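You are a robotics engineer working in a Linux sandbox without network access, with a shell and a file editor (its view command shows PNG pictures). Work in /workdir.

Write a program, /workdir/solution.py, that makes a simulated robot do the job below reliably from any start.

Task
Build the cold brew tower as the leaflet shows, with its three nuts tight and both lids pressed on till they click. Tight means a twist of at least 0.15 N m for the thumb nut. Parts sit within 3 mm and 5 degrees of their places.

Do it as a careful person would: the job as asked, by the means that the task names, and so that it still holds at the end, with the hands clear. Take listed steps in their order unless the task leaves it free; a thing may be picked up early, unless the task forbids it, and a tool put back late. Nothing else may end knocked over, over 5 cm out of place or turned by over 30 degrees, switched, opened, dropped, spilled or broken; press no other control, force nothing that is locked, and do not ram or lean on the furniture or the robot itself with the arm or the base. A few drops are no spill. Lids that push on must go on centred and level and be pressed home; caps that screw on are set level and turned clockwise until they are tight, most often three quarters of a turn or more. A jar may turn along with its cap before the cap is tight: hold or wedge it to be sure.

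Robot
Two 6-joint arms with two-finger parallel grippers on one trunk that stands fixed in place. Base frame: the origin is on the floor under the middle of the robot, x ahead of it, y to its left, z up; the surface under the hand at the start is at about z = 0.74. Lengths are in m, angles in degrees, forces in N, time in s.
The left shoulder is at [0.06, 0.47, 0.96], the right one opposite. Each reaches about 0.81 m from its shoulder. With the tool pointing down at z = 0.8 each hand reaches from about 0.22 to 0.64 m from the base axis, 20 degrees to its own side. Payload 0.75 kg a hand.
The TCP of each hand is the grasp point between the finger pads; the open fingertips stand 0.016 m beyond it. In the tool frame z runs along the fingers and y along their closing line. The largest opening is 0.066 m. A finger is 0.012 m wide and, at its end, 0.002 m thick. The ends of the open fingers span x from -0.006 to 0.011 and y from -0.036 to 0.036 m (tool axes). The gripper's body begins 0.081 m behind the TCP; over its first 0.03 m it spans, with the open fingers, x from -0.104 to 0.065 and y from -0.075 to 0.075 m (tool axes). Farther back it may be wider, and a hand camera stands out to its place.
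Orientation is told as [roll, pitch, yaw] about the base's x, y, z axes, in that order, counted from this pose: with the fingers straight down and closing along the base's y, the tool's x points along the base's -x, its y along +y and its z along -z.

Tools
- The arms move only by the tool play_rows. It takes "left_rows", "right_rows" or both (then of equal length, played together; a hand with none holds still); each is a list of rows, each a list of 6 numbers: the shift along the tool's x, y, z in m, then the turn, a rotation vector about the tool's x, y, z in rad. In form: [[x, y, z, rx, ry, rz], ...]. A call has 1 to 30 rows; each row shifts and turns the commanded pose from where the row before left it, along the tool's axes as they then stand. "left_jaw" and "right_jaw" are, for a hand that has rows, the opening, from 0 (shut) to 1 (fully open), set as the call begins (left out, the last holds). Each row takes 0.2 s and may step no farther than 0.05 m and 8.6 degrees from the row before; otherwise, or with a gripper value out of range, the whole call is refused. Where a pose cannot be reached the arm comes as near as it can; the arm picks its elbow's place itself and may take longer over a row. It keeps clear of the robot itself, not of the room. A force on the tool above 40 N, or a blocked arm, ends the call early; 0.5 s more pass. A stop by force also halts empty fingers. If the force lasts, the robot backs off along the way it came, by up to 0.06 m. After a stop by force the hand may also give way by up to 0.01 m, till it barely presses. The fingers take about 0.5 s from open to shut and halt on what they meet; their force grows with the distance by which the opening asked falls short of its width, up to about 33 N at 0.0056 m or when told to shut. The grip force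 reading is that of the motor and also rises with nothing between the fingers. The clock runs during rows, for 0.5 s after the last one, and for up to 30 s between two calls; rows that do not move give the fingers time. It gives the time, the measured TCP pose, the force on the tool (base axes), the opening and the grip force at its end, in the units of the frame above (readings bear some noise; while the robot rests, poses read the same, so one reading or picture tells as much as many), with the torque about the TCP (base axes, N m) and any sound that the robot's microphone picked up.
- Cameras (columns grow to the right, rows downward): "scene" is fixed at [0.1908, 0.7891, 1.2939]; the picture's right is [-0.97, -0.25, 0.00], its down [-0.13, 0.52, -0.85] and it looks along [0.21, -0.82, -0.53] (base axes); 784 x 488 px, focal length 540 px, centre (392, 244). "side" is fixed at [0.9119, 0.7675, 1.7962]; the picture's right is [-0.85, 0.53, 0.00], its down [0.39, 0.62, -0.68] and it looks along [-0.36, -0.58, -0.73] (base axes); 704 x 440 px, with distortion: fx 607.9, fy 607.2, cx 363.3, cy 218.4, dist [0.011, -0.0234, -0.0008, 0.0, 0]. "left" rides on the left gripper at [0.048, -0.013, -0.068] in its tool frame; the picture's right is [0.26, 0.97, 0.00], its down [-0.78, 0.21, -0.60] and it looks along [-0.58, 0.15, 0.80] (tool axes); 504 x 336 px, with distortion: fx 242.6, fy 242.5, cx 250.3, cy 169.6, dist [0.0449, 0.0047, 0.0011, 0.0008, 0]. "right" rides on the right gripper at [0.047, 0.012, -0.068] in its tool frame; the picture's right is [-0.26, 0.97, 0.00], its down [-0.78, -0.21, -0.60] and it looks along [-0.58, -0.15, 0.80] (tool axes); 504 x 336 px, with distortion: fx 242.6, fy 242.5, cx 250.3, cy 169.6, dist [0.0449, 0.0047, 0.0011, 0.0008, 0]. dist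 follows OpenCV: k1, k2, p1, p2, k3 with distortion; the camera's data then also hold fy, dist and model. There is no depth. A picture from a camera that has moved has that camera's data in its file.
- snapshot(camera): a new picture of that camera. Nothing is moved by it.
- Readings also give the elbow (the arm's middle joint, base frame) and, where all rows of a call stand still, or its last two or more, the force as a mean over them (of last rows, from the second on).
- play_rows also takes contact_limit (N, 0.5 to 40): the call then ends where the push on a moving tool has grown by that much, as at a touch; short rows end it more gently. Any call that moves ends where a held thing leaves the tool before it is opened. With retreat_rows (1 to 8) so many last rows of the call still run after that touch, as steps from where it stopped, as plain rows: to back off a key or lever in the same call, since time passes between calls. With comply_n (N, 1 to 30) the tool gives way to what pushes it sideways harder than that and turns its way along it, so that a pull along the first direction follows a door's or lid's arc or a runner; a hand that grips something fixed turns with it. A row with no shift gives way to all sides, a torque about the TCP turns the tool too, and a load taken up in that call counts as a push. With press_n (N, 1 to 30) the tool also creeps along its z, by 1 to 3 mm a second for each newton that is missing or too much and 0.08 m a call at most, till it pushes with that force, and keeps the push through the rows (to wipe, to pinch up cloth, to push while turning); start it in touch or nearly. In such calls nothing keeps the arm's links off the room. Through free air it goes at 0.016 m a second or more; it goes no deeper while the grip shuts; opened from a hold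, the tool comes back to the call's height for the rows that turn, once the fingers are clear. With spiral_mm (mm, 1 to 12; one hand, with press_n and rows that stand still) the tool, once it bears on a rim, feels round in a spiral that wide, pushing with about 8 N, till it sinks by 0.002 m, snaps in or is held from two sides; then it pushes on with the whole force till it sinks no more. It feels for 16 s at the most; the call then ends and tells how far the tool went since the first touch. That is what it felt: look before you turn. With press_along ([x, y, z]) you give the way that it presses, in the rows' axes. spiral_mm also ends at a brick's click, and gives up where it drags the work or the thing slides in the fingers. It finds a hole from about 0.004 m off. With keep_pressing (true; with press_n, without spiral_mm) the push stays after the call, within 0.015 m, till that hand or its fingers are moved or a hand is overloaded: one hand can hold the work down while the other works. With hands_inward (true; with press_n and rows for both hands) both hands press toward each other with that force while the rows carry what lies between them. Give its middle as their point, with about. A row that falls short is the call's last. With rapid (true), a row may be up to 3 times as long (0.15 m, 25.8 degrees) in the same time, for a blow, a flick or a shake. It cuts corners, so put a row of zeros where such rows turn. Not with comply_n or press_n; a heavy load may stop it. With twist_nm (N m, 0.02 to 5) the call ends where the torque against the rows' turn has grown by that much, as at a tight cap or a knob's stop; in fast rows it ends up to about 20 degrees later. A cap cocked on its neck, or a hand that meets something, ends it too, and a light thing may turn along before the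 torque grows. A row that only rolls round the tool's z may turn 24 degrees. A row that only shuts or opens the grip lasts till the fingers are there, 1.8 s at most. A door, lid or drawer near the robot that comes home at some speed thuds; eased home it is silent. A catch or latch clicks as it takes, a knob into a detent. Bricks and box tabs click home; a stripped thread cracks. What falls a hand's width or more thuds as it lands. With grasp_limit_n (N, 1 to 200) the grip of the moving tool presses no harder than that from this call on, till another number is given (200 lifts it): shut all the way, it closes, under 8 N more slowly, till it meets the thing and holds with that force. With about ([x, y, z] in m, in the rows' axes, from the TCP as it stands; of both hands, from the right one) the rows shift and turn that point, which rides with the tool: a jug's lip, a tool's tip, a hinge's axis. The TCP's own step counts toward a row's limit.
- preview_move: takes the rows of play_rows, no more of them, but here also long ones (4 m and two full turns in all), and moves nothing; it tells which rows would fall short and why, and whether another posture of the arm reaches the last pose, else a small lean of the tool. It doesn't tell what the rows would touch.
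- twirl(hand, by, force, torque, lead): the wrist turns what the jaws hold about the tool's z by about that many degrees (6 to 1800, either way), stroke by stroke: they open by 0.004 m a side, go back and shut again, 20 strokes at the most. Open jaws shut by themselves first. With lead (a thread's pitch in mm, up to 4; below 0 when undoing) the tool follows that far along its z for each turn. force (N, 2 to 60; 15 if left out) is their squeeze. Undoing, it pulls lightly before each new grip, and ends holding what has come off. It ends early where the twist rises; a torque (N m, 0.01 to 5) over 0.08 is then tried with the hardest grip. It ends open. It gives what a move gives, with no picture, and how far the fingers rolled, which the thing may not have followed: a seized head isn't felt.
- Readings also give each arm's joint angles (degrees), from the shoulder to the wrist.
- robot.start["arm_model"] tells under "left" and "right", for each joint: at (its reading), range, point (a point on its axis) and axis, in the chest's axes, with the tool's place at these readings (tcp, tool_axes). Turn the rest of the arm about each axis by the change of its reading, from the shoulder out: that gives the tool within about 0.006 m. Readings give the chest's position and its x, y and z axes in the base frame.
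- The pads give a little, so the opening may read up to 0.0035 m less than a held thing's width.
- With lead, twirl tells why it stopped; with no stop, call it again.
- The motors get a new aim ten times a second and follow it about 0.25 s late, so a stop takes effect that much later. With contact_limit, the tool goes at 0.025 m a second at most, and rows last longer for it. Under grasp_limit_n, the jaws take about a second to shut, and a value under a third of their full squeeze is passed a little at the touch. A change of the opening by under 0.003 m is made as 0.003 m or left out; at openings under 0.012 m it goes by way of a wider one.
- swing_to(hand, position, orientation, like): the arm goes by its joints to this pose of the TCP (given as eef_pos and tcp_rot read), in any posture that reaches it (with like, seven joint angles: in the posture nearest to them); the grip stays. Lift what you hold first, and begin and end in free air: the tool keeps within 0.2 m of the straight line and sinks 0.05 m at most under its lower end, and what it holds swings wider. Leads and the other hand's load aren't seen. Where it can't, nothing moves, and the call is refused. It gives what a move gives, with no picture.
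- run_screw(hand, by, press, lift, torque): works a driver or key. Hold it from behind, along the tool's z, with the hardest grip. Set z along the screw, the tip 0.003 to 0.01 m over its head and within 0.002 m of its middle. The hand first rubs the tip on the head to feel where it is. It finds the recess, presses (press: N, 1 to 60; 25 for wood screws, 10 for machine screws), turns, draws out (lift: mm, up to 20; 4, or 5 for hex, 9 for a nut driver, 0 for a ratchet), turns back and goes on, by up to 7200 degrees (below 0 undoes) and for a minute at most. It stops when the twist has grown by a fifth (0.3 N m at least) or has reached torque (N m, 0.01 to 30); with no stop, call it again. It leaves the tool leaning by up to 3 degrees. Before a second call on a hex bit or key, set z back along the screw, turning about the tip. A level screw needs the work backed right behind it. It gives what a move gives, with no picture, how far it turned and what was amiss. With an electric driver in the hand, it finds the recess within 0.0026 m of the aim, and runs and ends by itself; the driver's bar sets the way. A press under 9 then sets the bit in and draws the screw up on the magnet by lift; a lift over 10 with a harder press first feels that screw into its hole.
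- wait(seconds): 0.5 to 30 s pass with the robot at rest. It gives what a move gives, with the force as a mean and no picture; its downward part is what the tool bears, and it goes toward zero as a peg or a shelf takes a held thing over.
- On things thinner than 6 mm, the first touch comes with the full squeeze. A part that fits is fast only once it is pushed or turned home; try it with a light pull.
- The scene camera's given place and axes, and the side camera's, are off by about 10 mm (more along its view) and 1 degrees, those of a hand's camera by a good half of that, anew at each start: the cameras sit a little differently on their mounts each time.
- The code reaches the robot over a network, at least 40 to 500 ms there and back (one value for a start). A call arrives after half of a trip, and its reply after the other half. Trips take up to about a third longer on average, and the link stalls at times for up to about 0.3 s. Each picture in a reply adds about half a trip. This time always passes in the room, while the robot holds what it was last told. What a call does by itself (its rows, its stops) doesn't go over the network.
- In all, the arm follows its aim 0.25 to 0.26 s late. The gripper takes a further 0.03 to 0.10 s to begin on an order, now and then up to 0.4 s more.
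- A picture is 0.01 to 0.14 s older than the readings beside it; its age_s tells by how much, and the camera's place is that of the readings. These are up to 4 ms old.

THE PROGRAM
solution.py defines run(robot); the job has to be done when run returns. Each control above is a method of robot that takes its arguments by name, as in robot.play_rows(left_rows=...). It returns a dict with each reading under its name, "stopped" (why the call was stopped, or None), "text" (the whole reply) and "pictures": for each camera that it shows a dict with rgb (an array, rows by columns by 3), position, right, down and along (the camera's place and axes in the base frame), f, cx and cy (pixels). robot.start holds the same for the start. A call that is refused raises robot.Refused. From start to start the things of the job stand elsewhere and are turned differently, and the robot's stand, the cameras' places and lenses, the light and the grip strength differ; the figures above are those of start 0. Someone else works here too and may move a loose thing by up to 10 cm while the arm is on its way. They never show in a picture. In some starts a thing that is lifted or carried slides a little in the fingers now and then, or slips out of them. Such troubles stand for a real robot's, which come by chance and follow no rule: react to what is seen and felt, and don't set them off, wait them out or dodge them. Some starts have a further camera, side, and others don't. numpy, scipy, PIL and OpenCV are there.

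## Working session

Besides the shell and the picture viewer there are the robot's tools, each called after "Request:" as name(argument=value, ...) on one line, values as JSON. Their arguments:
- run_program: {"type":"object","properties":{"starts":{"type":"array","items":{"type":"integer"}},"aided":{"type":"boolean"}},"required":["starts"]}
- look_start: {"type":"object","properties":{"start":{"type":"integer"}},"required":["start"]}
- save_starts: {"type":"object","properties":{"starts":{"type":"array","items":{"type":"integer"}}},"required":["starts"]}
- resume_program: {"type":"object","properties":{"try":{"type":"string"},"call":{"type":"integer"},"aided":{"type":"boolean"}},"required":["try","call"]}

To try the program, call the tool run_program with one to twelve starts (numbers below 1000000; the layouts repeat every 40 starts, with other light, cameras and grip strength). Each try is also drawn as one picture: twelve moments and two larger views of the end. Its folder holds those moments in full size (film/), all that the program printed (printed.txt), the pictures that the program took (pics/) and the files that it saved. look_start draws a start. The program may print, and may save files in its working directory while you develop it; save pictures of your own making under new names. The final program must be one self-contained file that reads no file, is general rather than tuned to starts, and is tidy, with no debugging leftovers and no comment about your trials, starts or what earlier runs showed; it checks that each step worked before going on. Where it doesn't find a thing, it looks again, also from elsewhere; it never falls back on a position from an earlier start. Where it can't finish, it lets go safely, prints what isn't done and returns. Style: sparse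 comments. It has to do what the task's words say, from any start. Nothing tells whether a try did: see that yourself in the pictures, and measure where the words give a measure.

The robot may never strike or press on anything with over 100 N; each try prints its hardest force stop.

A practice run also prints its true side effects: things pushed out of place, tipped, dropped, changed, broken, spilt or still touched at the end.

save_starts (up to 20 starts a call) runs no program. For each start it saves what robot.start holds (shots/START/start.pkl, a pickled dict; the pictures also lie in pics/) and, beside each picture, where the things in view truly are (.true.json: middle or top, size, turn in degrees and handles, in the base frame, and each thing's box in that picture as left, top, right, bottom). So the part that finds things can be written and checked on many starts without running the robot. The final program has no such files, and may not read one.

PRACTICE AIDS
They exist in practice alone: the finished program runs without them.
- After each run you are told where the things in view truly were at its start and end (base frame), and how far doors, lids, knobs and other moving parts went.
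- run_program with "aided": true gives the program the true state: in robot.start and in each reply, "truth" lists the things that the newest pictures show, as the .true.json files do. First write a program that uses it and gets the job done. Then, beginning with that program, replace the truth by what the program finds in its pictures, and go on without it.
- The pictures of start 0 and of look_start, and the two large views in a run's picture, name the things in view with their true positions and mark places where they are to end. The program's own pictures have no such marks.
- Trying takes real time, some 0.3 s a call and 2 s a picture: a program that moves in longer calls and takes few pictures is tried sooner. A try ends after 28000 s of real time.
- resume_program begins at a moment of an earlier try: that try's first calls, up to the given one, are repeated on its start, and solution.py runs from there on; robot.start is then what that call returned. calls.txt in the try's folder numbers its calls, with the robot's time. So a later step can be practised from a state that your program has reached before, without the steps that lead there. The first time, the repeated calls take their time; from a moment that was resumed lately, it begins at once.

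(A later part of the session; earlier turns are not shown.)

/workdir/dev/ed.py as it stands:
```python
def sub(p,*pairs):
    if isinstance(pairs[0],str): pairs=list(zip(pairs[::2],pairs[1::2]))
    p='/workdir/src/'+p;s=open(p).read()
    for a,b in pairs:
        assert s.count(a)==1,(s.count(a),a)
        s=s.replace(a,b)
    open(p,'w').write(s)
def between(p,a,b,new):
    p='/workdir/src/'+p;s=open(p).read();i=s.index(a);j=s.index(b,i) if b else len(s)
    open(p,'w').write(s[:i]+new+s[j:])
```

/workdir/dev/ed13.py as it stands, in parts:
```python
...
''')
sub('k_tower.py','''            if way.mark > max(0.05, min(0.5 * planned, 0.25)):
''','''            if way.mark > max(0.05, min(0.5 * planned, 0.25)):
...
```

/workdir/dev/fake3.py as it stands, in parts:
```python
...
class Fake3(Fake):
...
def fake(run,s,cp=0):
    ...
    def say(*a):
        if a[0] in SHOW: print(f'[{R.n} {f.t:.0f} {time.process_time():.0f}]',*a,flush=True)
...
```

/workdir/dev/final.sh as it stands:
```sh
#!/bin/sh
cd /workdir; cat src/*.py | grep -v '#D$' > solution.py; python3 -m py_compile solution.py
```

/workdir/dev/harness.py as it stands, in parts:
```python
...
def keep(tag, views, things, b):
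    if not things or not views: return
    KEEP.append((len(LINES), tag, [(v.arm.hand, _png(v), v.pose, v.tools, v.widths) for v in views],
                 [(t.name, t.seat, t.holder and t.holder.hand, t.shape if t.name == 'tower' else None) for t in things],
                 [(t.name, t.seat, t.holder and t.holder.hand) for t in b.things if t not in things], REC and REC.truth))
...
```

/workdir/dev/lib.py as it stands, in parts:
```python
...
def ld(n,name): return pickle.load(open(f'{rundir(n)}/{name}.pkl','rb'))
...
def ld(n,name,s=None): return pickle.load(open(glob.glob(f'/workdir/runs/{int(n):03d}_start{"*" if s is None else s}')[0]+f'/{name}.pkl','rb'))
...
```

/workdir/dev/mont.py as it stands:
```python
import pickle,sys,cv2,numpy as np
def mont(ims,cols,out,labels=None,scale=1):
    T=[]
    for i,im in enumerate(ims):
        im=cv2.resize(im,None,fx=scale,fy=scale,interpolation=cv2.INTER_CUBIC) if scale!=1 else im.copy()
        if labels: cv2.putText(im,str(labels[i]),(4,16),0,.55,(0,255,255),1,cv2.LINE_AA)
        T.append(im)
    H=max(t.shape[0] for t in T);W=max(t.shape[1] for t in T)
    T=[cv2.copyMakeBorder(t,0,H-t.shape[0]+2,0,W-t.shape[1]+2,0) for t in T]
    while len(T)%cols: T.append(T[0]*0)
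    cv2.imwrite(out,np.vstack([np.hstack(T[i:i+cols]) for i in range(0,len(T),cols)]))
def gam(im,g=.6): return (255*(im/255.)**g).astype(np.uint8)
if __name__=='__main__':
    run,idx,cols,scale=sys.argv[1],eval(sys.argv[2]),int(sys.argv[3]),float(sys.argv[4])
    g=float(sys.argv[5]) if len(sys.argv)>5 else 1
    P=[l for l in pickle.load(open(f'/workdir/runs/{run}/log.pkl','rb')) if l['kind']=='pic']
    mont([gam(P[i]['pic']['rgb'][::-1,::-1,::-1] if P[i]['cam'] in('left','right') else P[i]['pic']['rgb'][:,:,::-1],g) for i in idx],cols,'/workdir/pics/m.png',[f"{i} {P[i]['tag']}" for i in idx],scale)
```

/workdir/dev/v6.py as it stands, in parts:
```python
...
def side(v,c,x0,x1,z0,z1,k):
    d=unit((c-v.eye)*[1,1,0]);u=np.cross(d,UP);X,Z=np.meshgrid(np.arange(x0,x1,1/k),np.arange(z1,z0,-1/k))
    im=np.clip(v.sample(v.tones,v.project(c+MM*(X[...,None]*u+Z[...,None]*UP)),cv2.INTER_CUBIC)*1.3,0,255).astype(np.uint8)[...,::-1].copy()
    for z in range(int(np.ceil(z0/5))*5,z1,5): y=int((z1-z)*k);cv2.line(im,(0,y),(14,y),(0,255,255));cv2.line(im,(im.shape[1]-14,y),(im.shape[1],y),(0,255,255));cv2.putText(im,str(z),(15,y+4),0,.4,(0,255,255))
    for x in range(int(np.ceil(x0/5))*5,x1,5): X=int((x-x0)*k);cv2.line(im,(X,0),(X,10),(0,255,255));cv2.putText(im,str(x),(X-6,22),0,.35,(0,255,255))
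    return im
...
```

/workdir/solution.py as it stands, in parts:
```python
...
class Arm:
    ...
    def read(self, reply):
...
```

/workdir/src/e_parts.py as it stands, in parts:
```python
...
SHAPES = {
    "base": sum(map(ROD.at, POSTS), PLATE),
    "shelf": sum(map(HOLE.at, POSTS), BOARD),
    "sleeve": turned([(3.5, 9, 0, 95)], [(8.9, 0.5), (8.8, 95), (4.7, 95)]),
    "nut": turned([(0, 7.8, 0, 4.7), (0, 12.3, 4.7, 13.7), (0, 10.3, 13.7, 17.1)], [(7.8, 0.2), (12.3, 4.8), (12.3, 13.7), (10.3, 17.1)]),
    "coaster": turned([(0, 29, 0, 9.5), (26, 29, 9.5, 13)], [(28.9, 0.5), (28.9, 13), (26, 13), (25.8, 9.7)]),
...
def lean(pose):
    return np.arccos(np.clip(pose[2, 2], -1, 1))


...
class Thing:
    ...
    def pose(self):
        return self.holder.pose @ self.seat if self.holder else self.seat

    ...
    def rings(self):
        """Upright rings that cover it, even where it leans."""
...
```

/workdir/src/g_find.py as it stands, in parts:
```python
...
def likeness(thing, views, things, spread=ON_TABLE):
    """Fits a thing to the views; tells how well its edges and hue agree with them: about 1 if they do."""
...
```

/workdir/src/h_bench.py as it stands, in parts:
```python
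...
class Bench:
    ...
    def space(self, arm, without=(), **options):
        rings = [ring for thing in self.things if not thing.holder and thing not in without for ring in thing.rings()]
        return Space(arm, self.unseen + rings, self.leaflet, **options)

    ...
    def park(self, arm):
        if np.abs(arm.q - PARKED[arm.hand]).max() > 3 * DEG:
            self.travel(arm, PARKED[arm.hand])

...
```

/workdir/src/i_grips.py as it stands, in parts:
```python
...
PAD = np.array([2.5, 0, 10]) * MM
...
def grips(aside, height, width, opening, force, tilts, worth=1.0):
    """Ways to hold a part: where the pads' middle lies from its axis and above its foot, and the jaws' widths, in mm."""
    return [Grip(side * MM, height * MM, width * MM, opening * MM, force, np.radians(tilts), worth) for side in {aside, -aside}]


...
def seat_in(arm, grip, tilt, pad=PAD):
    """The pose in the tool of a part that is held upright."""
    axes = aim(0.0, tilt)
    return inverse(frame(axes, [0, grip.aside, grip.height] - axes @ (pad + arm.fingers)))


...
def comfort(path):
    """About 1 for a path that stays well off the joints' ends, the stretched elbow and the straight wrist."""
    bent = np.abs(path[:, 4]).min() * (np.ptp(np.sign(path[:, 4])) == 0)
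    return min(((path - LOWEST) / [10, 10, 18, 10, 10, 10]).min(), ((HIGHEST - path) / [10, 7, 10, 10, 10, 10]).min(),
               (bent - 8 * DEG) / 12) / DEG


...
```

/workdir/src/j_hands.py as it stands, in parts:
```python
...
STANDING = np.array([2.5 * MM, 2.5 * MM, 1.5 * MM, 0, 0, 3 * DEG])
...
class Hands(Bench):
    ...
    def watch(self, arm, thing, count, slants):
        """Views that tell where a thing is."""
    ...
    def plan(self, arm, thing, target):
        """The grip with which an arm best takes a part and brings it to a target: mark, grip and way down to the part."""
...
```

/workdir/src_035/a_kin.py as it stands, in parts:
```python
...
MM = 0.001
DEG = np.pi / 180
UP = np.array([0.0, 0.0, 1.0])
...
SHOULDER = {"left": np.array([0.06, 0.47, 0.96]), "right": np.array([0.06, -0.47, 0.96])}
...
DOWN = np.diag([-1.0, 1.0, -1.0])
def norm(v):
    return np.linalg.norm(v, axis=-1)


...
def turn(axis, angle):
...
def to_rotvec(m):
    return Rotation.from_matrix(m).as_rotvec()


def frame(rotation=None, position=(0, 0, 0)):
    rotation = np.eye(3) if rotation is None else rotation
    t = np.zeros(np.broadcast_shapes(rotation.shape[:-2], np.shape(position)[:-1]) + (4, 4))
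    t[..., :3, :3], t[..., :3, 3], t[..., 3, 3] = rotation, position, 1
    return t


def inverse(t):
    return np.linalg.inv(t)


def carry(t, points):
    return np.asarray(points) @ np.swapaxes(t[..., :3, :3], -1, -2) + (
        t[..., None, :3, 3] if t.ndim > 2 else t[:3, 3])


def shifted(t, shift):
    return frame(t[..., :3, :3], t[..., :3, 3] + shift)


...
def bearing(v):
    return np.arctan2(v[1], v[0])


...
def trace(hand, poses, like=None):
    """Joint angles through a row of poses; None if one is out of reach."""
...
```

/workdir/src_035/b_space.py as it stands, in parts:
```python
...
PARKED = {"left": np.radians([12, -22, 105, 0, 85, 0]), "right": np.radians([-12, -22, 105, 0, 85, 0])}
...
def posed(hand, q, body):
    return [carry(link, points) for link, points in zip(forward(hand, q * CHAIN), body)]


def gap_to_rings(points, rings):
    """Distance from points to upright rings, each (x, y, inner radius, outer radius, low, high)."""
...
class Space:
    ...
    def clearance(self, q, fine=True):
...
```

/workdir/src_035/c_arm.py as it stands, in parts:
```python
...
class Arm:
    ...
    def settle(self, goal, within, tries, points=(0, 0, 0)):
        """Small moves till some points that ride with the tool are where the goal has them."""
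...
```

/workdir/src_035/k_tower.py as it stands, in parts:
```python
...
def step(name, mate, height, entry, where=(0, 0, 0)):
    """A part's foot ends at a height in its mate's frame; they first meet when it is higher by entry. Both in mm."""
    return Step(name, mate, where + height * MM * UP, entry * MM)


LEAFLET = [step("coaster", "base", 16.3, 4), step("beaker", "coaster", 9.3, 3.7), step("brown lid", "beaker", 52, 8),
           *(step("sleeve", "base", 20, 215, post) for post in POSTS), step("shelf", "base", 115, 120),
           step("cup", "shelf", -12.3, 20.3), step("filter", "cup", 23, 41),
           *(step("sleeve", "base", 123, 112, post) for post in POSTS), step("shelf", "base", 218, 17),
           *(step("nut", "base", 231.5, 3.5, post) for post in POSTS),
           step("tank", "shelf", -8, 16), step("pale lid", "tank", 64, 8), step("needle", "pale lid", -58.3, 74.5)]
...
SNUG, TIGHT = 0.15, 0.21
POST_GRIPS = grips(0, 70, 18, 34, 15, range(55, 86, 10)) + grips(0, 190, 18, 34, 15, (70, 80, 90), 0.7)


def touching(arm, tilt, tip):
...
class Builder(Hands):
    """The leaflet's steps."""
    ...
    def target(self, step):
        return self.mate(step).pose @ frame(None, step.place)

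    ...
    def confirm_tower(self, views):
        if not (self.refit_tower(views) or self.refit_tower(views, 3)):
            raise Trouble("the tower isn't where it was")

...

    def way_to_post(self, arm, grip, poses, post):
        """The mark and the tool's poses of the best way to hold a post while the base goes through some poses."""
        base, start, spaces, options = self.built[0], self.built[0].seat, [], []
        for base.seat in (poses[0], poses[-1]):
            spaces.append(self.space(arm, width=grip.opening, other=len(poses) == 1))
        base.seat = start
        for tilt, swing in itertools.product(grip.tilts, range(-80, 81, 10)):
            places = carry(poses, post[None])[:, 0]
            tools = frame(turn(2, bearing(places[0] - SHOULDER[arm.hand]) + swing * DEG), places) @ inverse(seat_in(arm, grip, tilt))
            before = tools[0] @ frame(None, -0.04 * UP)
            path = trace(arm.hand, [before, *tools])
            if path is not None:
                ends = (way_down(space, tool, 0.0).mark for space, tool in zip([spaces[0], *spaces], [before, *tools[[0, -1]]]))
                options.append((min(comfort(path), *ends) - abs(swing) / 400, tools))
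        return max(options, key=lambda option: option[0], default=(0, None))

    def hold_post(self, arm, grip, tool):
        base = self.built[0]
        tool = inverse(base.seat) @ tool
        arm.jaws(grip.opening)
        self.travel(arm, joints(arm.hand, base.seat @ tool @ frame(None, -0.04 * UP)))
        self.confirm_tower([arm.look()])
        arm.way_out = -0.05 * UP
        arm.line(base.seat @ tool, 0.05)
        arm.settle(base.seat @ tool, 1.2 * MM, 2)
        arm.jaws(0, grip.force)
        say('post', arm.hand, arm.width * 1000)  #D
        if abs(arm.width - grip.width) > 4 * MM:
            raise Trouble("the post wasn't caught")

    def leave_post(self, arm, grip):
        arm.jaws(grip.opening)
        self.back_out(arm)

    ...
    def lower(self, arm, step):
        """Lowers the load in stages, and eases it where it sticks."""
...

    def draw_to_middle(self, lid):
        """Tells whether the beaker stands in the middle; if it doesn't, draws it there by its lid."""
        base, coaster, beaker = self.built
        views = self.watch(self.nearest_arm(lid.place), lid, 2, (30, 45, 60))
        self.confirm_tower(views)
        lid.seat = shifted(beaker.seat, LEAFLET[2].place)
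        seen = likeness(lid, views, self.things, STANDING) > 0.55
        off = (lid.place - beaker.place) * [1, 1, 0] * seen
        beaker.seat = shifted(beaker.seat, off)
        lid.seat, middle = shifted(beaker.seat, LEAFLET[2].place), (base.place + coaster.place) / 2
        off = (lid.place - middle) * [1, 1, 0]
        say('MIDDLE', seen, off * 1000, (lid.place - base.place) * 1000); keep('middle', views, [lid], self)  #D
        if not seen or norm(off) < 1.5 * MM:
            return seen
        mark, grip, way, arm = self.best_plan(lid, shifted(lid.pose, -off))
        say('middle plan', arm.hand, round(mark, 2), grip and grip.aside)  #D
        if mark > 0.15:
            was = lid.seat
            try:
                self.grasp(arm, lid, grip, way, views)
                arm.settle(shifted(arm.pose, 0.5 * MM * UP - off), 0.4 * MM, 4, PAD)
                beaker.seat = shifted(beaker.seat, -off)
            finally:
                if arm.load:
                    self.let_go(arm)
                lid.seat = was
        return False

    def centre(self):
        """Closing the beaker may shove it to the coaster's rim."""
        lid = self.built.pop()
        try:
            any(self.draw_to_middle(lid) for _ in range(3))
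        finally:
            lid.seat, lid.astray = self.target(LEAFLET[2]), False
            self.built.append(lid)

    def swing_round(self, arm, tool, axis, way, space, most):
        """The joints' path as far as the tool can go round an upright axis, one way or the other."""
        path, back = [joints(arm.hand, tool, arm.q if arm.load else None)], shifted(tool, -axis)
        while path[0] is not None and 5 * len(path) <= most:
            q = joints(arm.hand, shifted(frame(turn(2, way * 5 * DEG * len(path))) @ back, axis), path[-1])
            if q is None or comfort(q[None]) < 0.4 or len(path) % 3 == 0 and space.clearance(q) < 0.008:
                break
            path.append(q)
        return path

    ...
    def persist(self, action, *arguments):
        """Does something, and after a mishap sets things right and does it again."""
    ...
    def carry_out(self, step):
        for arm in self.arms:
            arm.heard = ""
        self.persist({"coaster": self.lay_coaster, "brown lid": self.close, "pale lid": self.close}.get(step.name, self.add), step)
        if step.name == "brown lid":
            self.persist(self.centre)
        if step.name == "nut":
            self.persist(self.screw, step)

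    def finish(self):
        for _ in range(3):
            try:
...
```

```bash
cd /workdir/dev; cat > ed14.py <<'EOF'
from ed import *
sub('k_tower.py',
'''POST_GRIPS = grips(0, 70, 18, 34, 15, range(55, 86, 10)) + grips(0, 190, 18, 34, 15, (70, 80, 90), 0.7)
''','''POST_GRIPS = grips(0, 70, 18, 34, 15, range(55, 86, 10)) + grips(0, 190, 18, 34, 15, (70, 80, 90), 0.7)
KNOB_GRIP, KNOB_DEPTH = grips(0, 60.5, 12.6, 24, 10, (92, 94, 96, 98))[0], 0.07
''',
'''    def way_to_post(self, arm, grip, poses, post):''','''    def way_to_post(self, arm, grip, poses, post, depth=0.04):''',
'''            before = tools[0] @ frame(None, -0.04 * UP)''','''            before = tools[0] @ frame(None, -depth * UP)''',
'''    def hold_post(self, arm, grip, tool):''','''    def hold_post(self, arm, grip, tool, depth=0.04):''',
'''base.seat @ tool @ frame(None, -0.04 * UP)))''','''base.seat @ tool @ frame(None, -depth * UP)))''',
'''        arm.way_out = -0.05 * UP
''','''        arm.way_out = -(depth + 0.01) * UP
''',
'''    def draw_to_middle(self, lid):''','''    def draw_by_lid(self, lid, within):''',
'''        if not seen or norm(off) < 1.5 * MM:''','''        if not seen or norm(off) < within:''',
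'''        if step.name == "brown lid":
            self.persist(self.centre)
        if step.name == "nut":
            self.persist(self.screw, step)
''','''        if step.name == "brown lid":
            self.centre("beaker", self.draw_beaker, (1.5, 1.7, 2.0, 2.4, 2.8))
        if step.name == "nut":
            self.persist(self.screw, step)
        if step.name == "needle":
            self.centre("filter", self.draw_filter, (2.1, 2.2, 2.5, 2.8))
''')
between('k_tower.py','    def centre(self):','    def swing_round(','''    def draw_beaker(self, within):
        lid = self.built.pop()
        try:
            return self.draw_by_lid(lid, within)
        finally:
            lid.seat, lid.astray = self.target(LEAFLET[2]), False
            self.built.append(lid)

    def draw_filter(self, within):
        """Tells whether the filter stands in the middle; if it doesn't, draws it there by its knob, from the side."""
        base, disc = self.built[0], next(part for part in self.built if part.name == "filter")
        self.park(self.left)
        views = self.watch(self.right, disc, 2, (60, 70, 80))
        self.confirm_tower(views)
        middle = base.seat @ frame(None, carry(inverse(base.seat), disc.place) * UP)
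        disc.seat = middle
        seen = likeness(disc, views, self.things, STANDING) > 0.55
        off = (disc.place - middle[:3, 3]) * [1, 1, 0] * seen
        disc.seat = shifted(middle, off)
        say('FILTER', seen, off * 1000); keep('filter', views, [disc], self)  #D
        if not seen or norm(off) < within:
            return seen
        self.park(self.right)
        foot = carry(inverse(base.seat), disc.place)
        mark, tools, arm = max(((*self.way_to_post(arm, KNOB_GRIP, base.seat[None], foot, KNOB_DEPTH), arm)
                                for arm in self.arms), key=lambda plan: plan[0])
        say('filter plan', arm.hand, round(mark, 2), mark > 0 and round(np.degrees(lean(tools[0] @ frame(DOWN)))))  #D
        if mark > 0.1:
            self.hold_post(arm, KNOB_GRIP, tools[0], KNOB_DEPTH)
            arm.settle(shifted(arm.pose, MM * UP - off), 0.4 * MM, 4, PAD)
            self.leave_post(arm, KNOB_GRIP)
        return False

    def centre(self, name, draw, limits):
        """Later steps may shove a loosely fitting part aside; it is drawn back till a look finds it within a limit in mm."""
        limits = iter(limits)
        if not self.persist(lambda: any(draw(limit * MM) for limit in limits)):
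            print(f"The {name} may stand off the tower's middle.")

''')
EOF
python3 ed14.py; cat > fake5.py <<'EOF'
import fake3
from fake3 import *
fake3.SHOW=fake3.SHOW+('FILTER','filter plan','post')
for s in (212,214,216,221,222):
    b=fake(35,s,18)
    n=[0]
    def like(thing,*a,n=n):
        if thing.name=='filter':
            n[0]+=1; thing.seat=shifted(thing.seat,np.array([.002,-.002,0])/n[0])
        return 1.
    sol.likeness=like
    b.centre("filter", b.draw_filter, (2.1, 2.2, 2.5, 2.8)); b.finish()
    if s==212: h=sol.Builder.hold_post
EOF
OMP_NUM_THREADS=1 timeout 500 python3 fake5.py
```

```text
[1703 20 1] FILTER True [ 2. -2.  0.]
[1707 30 2] filter plan left 0.09 92
[1715 45 3] FILTER True [ 1. -1.  0.]
[1877 21 5] FILTER True [ 2. -2.  0.]
[1881 31 5] filter plan left 0.2 94
[1889 45 5] post left 12.6
[1905 80 7] FILTER True [ 1. -1.  0.]
[1690 19 9] FILTER True [ 2. -2.  0.]
[1693 27 9] filter plan left 0.22 94
[1701 41 10] post left 12.6
[1717 76 11] FILTER True [ 1. -1.  0.]
[1726 20 12] FILTER True [ 2. -2.  0.]
[1729 28 13] filter plan left 0.41 94
[1737 42 13] post left 12.6
[1753 75 15] FILTER True [ 1. -1.  0.]
[1833 20 16] FILTER True [ 2. -2.  0.]
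[1836 28 17] filter plan right 0.11 92
[1844 42 17] post right 12.6
[1858 71 19] FILTER True [ 1. -1.  0.]
```

```bash
cd /workdir/dev; cat > n2.py <<'EOF'
from lib import *
import collections
R=collections.defaultdict(list)
for s in (212,213,214,215,216,217,218,219,221,222):
    b=ld(35,'cp_18',s)
    for t in b.things: t.shape=SHAPES[t.name]
    base=b.built[0]; f=[t for t in b.built if t.name=='filter'][0]
    f.seat=base.seat@frame(None,carry(inverse(base.seat),f.place)*UP)
    for a in b.arms: a.reading=PARKED[a.hand]-a.offset; a.ahead=[]
    for tilt,h in itertools.product((94,97,100,103),(60.5,62,63.5)):
        best=(-9,)
        for arm in b.arms:
            sp2=b.space(arm,[f],width=0.024)
            grip=grips(0,h,12.6,24,10,[tilt])[0]
            for az in (0,120,-120,10,-10,110,130,-110,-130):
                tool=frame(turn(2,az*DEG+bearing(base.seat[:,0])),f.place)@inverse(seat_in(arm,grip,tilt*DEG))
                path=trace(arm.hand,[tool@frame(None,-d*UP) for d in (0.07,0.035,0)])
                if path is None or comfort(path)<0.3: continue
                cl=[sp2.clearance(q) for q in path]
                best=max(best,(round(float(min(cl))*1000,1),arm.hand[0],az))
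        R[tilt,h].append(best)
for k,v in R.items(): print(k,*[' '.join(map(str,x)).ljust(11) for x in v])
EOF
OMP_NUM_THREADS=1 timeout 550 python3 n2.py
```

```text
(94, 60.5) 3.7 r 0     3.5 r 120   3.7 r 120   3.7 r 120   3.3 l -120  3.3 l -120  4.1 r 0     3.8 l -120  3.3 r 120   3.6 l -120 
(94, 62) 2.4 r 0     2.5 r 120   2.3 r 0     2.2 r 120   2.3 r 0     1.8 l -120  3.0 r 0     2.3 r 0     2.6 r 120   2.1 l -120 
(94, 63.5) 1.4 r 0     1.2 r 120   1.1 r 0     0.7 r 120   1.5 r 0     0.6 l -120  2.1 r 0     0.9 r 0     1.6 r 120   0.9 l -120 
(97, 60.5) 0.1 r -10   -0.1 r -10  3.1 r 0     1.9 r 120   2.9 l -120  -0.3 r -10  3.0 r 0     0.2 l -130  -0.3 r 130  1.9 r 0    
(97, 62) 0.1 r -10   -0.1 r -10  3.1 r 0     1.9 r 120   3.6 l -120  -0.3 r -10  3.0 r 0     0.2 l -130  -0.3 r 130  1.9 r 0    
(97, 63.5) 0.1 r -10   -0.1 r -10  3.1 r 0     1.9 r 120   3.6 l -120  -0.3 r -10  3.1 r 0     0.2 l -130  -0.3 r 130  1.9 r 0    
(100, 60.5) -1.6 r -10  -0.2 r -10  -0.4 r 0    -1.6 r 130  -1.9 r -10  -9          -9          -1.0 r -10  -1.1 r -10  -1.8 r -10 
(100, 62) -1.6 r -10  -0.2 r -10  -0.4 r 0    -1.6 r 130  -1.9 r -10  -9          -9          -1.0 r -10  -1.1 r -10  -1.8 r -10 
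(100, 63.5) -1.6 r -10  -0.2 r -10  -0.4 r 0    -1.6 r 130  -1.3 r 0    -9          -9          -1.0 r -10  -1.1 r -10  -1.8 r -10 
(103, 60.5) -9          -2.6 r 130  -2.8 r 130  -2.7 r 130  -9          -9          -9          -9          -9          -9         
(103, 62) -9          -4.1 r 130  -3.8 r 130  -4.2 r 130  -9          -9          -9          -9          -9          -9         
(103, 63.5) -9          -2.6 r 130  -2.8 r 130  -2.7 r 130  -9          -9          -9          -9          -9          -9         
```

```bash
cd /workdir/dev; cat > n3.py <<'EOF'
from lib import *
for s in (212,222):
  b=ld(35,'cp_18',s)
  for t in b.things: t.shape=SHAPES[t.name]
  base=b.built[0]; f=[t for t in b.built if t.name=='filter'][0]
  f.seat=shifted(base.seat@frame(None,carry(inverse(base.seat),f.place)*UP),np.array([.002,-.002,0]))
  for a in b.arms: a.reading=PARKED[a.hand]-a.offset; a.ahead=[]
  print(s,'lean',np.degrees(to_rotvec(base.seat[:3,:3])),[(t.name,(t.place*1000).round()) for t in b.things if t not in b.built])
  for arm in b.arms:
    sp=b.space(arm,width=0.024)
    for tilt,swing in itertools.product((92,94,96),(-70,-60,-50,50,60,70)):
        tool=frame(turn(2,bearing(f.place-SHOULDER[arm.hand])+swing*DEG),f.place)@inverse(seat_in(arm,KNOB_GRIP,tilt*DEG))
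        path=trace(arm.hand,[tool@frame(None,-d*UP) for d in (0.07,0)])
        if path is None or comfort(path)<0: continue
        per=[]
        for t in b.things:
            g=min(gap_to_rings(P,t.rings()).min() for P in posed(arm.hand,path[-1],sp.bodies[True]))
            if g<0.006: per.append((t.name,round(float(g)*1000,1)))
        print(arm.hand,tilt,swing,round(comfort(path),2),[round(float(sp.clearance(q))*1000,1) for q in path],per)
EOF
OMP_NUM_THREADS=1 timeout 550 python3 n3.py
```

```text
212 lean [-0.22 -0.17 -4.41] [('needle', array([ 454., -410.,  747.]))]
left 92 -70 1.61 [26.4, 0.3] [('filter', 5.4), ('shelf', 1.2), ('base', 5.7), ('sleeve', 0.3), ('cup', 4.5)]
left 92 70 1.67 [19.8, -2.3] [('filter', 5.5), ('shelf', 1.2), ('sleeve', -2.3), ('base', -0.1), ('cup', 3.1)]
left 94 -70 1.44 [29.0, 0.2] [('filter', 5.4), ('shelf', 3.6), ('base', 5.6), ('sleeve', 0.2), ('cup', 3.6)]
left 94 70 1.5 [14.4, -2.9] [('filter', 5.5), ('shelf', 3.6), ('sleeve', -2.9), ('shelf', 3.7), ('base', -0.1), ('cup', 2.1)]
right 92 -70 1.87 [19.8, 1.2] [('filter', 5.5), ('shelf', 1.2), ('sleeve', 3.1), ('cup', 3.0)]
right 92 -60 2.01 [19.8, 1.2] [('filter', 5.5), ('shelf', 1.2), ('sleeve', 3.6), ('cup', 3.0)]
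right 92 60 2.53 [27.7, 2.7] [('filter', 5.6), ('shelf', 2.7), ('sleeve', 5.4), ('cup', 5.0)]
right 92 70 1.87 [27.6, -1.7] [('filter', 5.7), ('shelf', 2.6), ('base', 4.4), ('sleeve', -1.7), ('cup', 5.2)]
right 94 -70 1.76 [14.4, 2.1] [('filter', 5.5), ('shelf', 3.6), ('shelf', 3.0), ('sleeve', 2.9), ('cup', 2.1)]
right 94 70 1.76 [29.8, -2.0] [('filter', 5.7), ('shelf', 4.9), ('base', 4.3), ('sleeve', -2.0), ('cup', 4.4)]
right 96 -70 1.64 [9.0, 0.6] [('filter', 5.5), ('shelf', 5.9), ('shelf', 0.6), ('sleeve', 2.7), ('cup', 1.1)]
right 96 70 1.64 [29.5, -2.4] [('filter', 5.7), ('base', 3.8), ('sleeve', -2.4), ('cup', 3.6)]
222 lean [  0.21  -0.27 -13.71] [('needle', array([ 435., -475.,  746.]))]
left 92 -70 1.73 [26.5, 1.2] [('filter', 5.6), ('shelf', 1.2), ('cup', 3.8)]
left 92 70 1.8 [14.6, -3.3] [('filter', 5.6), ('base', -3.3), ('shelf', 1.2), ('sleeve', -3.0), ('cup', 3.7)]
left 94 -70 1.57 [29.1, 2.9] [('filter', 5.6), ('shelf', 3.5), ('shelf', 4.9), ('cup', 2.9)]
left 94 70 1.63 [14.4, -3.1] [('filter', 5.6), ('base', -3.1), ('shelf', 3.5), ('shelf', 4.7), ('sleeve', -3.0), ('cup', 2.7)]
right 92 -70 1.94 [22.1, 1.2] [('filter', 5.5), ('shelf', 1.2), ('sleeve', 3.6), ('cup', 3.4)]
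right 92 70 1.94 [22.6, -3.6] [('filter', 5.4), ('base', -3.6), ('shelf', 2.7), ('sleeve', -3.0), ('cup', 5.1)]
right 94 -70 1.83 [16.7, 2.4] [('filter', 5.5), ('shelf', 3.5), ('shelf', 3.0), ('sleeve', 3.4), ('cup', 2.4)]
right 94 70 1.83 [22.3, -3.5] [('filter', 5.4), ('base', -3.5), ('shelf', 4.8), ('sleeve', -2.9), ('cup', 4.3)]
right 96 -70 1.72 [11.3, 0.7] [('filter', 5.5), ('shelf', 5.9), ('shelf', 0.7), ('sleeve', 3.2), ('cup', 1.4)]
right 96 70 1.72 [22.0, -3.5] [('filter', 5.4), ('base', -3.5), ('sleeve', -2.9), ('cup', 3.6)]
```

```bash
cd /workdir/dev; cat > ed15.py <<'EOF'
from ed import *
sub('k_tower.py',
'''grips(0, 60.5, 12.6, 24, 10, (92, 94, 96, 98))[0], 0.07''','''grips(0, 60.5, 12.6, 21, 10, (92, 93, 94, 95, 96))[0], 0.07''',
'''    def way_to_post(self, arm, grip, poses, post, depth=0.04):''','''    def way_to_post(self, arm, grip, poses, post):''',
'''            before = tools[0] @ frame(None, -depth * UP)''','''            before = tools[0] @ frame(None, -0.04 * UP)''',
'''        foot = carry(inverse(base.seat), disc.place)
        mark, tools, arm = max(((*self.way_to_post(arm, KNOB_GRIP, base.seat[None], foot, KNOB_DEPTH), arm)
                                for arm in self.arms), key=lambda plan: plan[0])
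        say('filter plan', arm.hand, round(mark, 2), mark > 0 and round(np.degrees(lean(tools[0] @ frame(DOWN)))))  #D
        if mark > 0.1:
            self.hold_post(arm, KNOB_GRIP, tools[0], KNOB_DEPTH)
''','''        room, arm, tool = max(self.ways_to_knob(disc), key=lambda way: way[0], default=(0, None, None))
        say('filter plan', arm and arm.hand, round(room * 1000, 1), arm and round(np.degrees(lean(tool @ frame(DOWN)))))  #D
        if room > 1.5 * MM:
            self.hold_post(arm, KNOB_GRIP, tool, KNOB_DEPTH)
''',
'''    def draw_filter(self, within):''','''    def ways_to_knob(self, disc):
        """The ways to the filter's knob between two sleeves: clearance, arm and the tool's pose."""
        for arm in self.arms:
            space = self.space(arm, width=KNOB_GRIP.opening)
            for tilt, gap, swing in itertools.product(KNOB_GRIP.tilts, (-120, 0, 120), range(-9, 10, 3)):
                tool = disc.pose @ frame(turn(2, (gap + swing) * DEG)) @ inverse(seat_in(arm, KNOB_GRIP, tilt))
                path = trace(arm.hand, [tool @ frame(None, -KNOB_DEPTH * UP), tool])
                if path is not None and comfort(path) > 0.4:
                    yield min(map(space.clearance, path)), arm, tool

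    def draw_filter(self, within):''')
EOF
python3 ed15.py; sed -i 's/(212,214,216,221,222)/(212,213,214,215,216,217,218,219,221,222)/' fake5.py;  OMP_NUM_THREADS=1 timeout 500 python3 fake5.py | grep -v FILTER; grep -n "def joints" -A42 ../src/a_kin.py
```

```text
[1707 30 2] filter plan right 3.7 94
[1712 40 2] post right 12.6
[1686 30 5] filter plan right 4.1 94
[1691 39 5] post right 12.6
[1881 31 7] filter plan right 4.0 94
[1886 40 7] post right 12.6
[1735 29 11] filter plan right 4.0 94
[1740 39 11] post right 12.6
[1693 27 15] filter plan left 3.3 95
[1700 39 15] post left 12.6
[1757 29 18] filter plan left 3.0 94
[1764 41 19] post left 12.6
[1845 26 22] filter plan left 3.6 94
[1852 38 22] post left 12.6
[1765 23 25] filter plan left 3.9 94
[1772 34 25] post left 12.6
[1729 28 29] filter plan right 4.0 94
[1734 38 30] post right 12.6
[1836 28 34] filter plan left 2.6 94
[1841 38 35] post left 12.6
133:def joints(hand, pose, like=None):
134-    """Elbow-up joint angles for a pose, the wrist as near to like as it gets; None out of reach."""
135-    r = pose[:3, :3]
136-    w = pose[:3, 3] - HAND * r[:, 2] - SHOULDER[hand]
137-    d, upper = norm(w), norm(UPPER_ARM)
138-    if not 0.1 < d < upper + FOREARM:
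139-        return None
140-    slope = np.arctan2(np.hypot(w[0], w[1]), w[2])
141-    q0 = bearing(w)
142-    q1 = slope - np.arccos((upper**2 + d * d - FOREARM**2) / (2 * upper * d)) - np.arctan2(UPPER_ARM[0], UPPER_ARM[2])
143-    q2 = slope + np.arccos((FOREARM**2 + d * d - upper**2) / (2 * FOREARM * d)) - q1
144-    m = (turn(2, q0) @ turn(1, q1 + q2)).T @ r
145-    near = 0.0 if like is None else like[3]
146-    q3 = near + wrap(np.arctan2(m[1, 2], m[0, 2]) - near, np.pi)
147-    m = turn(2, q3).T @ m
148-    q4 = np.arctan2(m[0, 2], m[2, 2])
149-    m = turn(1, q4).T @ m
150-    q5 = np.arctan2(m[1, 0], m[0, 0])
151-    return np.array([q0, q1, q2, q3, q4, q5 if like is None else like[5] + wrap(q5 - like[5])])
152-
153-
154-def gravity_torque(hand, q):
155-    pose, points, axes = links(hand, q)
156-    elbow, wrist, along = points[..., 2, :], points[..., 3, :], pose[..., :3, 2]
157-    masses = [(0.8, (SHOULDER[hand] + elbow) / 2, 2), (0.7, 0.39 * elbow + 0.61 * wrist, 3),
158-              (0.75, wrist + 0.084 * along, 5)]
159-    return sum(-9.81 * mass * np.cross(axes, centre[..., None, :] - points)[..., 2] * (np.arange(6) < count)
160-               for mass, centre, count in masses)
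161-
162-
163-def blend(start, end, count):
164-    """Poses evenly spaced from start (left out) to end."""
165-    t = np.arange(1, count + 1)[:, None] / count
166-    spin = to_rotvec(end[:3, :3] @ start[:3, :3].T)
167-    return frame(from_rotvec(t * spin) @ start[:3, :3], start[:3, 3] + t * (end[:3, 3] - start[:3, 3]))
168-
169-
170-def twisted(pose, twist):
171-    """A pose shifted and turned in its own axes."""
172-    return pose @ frame(from_rotvec(twist[3:]), twist[:3])
173-
174-
175-def apart(a, b):
```

```bash
cd /workdir/dev; python3 - <<'EOF'
from ed import *
sub('k_tower.py','''            self.leave_post(arm, KNOB_GRIP)
        return False
''','''            self.leave_post(arm, KNOB_GRIP)
            disc.seat = middle
        return False
''')
EOF
cat > lint.py <<'EOF'
import ast,sys,builtins,symtable,re
src=open('/workdir/solution.py').read(); tree=ast.parse(src)
top=symtable.symtable(src,'s','exec'); G={s.get_name() for s in top.get_symbols() if s.is_assigned() or s.is_imported() or s.is_namespace()}
def walk(t):
    for s in t.get_symbols():
        n=s.get_name()
        if t.get_type()=='function' or str(t.get_type()).lower().endswith('function'):
            if s.is_global() and n not in G and not hasattr(builtins,n): print('UNDEFINED',n,'in',t.get_name(),t.get_lineno())
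            def used_below(t,n): return any((n in c.get_identifiers() and c.lookup(n).is_free()) or used_below(c,n) for c in t.get_children())
            if s.is_local() and not s.is_referenced() and not used_below(t,n) and n not in('_','self','.0'): print('unused',n,'in',t.get_name(),t.get_lineno())
    for c in t.get_children(): walk(c)
walk(top)
words=re.findall(r'\w+',src)
import collections; C=collections.Counter(words)
for n in ast.walk(tree):
    if isinstance(n,(ast.FunctionDef,ast.ClassDef)) and C[n.name]==1 and not n.name.startswith('__') and n.name!='run': print('never called',n.name)
for g in G:
    if C[g]==1 and g!='run': print('unused global',g)
print(len(src.split('\n')),'lines; longest',max(map(len,src.split('\n'))))
EOF
./final.sh; python3 lint.py; grep -n "#" ../solution.py | grep -v "# -----" | cut -c1-170; sed -n 1,40p ../solution.py
```

```text
unused half in pieces 217
unused mirror in pieces 217
unused side in pieces 217
unused fine in link_points 240
unused load in __init__ 272
unused offset in genexpr 277
unused load in genexpr 277
unused q in lambda 351
unused part in send 488
unused marks in follow 496
unused kept in tracked_points 732
unused whole in tracked_points 732
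UNDEFINED self in top 963
unused x in rings 969
unused y in rings 969
unused radius in circle 1207
unused points in colours_at 1216
unused things in colours_at 1216
unused own in colours_at 1216
unused x in unexplained 1223
unused y in unexplained 1223
unused radius in unexplained 1223
unused outside in nearest_views 1257
unused grid in standing_seats 1303
unused groups in fallen_seats 1309
unused support in fallen_seats 1309
unused side in fallen_seats 1309
unused angle in fallen_seats 1309
unused robot in __init__ 1373
unused without in space 1380
unused covered in survey 1430
unused without in room_at 1533
unused height in grips 1551
unused width in grips 1551
unused opening in grips 1551
unused force in grips 1551
unused tilts in grips 1551
unused worth in grips 1551
unused count in reach_for 1764
unused upright in rests_for 1866
unused name in loose 1916
unused step in mate 1993
unused views in find_tower 2032
unused plays in gain 2115
unused step in press 2337
2643 lines; longest 143
198:# Cross-sections (z, x from, x to, y from, y to) in mm, in the axes that the right tool has with the joints beyond at zero.
304:            # The robot itself keeps its arms apart by their readings.
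919:# How far a part may lean when it has fallen over, in degrees, and how high its foot then lies, in mm.
1189:# Rims to look for, as radius and height above the table; a painted circle on the part; and its hue. Lengths in mm.
1289:        off = min(off, 0.8)  # these take on the colours round them
1979:# Twists as read, in N m; the wrist's own friction is about 0.06 of them.
"""Builds the cold brew tower with two arms, guided by the hand cameras."""
import collections
import contextlib
import functools
import itertools

import cv2
import numpy as np
from scipy import ndimage, sparse
from scipy.spatial import ConvexHull, cKDTree
from scipy.spatial.transform import Rotation

MM = 0.001
DEG = np.pi / 180
UP = np.array([0.0, 0.0, 1.0])
TABLE, TRAY = 0.74, 0.745


class Trouble(Exception):
    pass


class Halted(Trouble):
    pass


class NoWay(Trouble):
    pass


class Awkward(Trouble):
    """A part sits in the hand so that it has to be taken anew."""


# ---------------------------------------------------------------- kinematics

SHOULDER = {"left": np.array([0.06, 0.47, 0.96]), "right": np.array([0.06, -0.47, 0.96])}
SENSE = {"left": np.array([-1, 1, 1, -1, 1, -1.0]), "right": np.ones(6)}
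UPPER_ARM, FOREARM, HAND = np.array([0.05955, 0.0, 0.3]), 0.3, 0.19974
LOWEST = np.radians([-110, -60, 22, -160, -80, -162])
```

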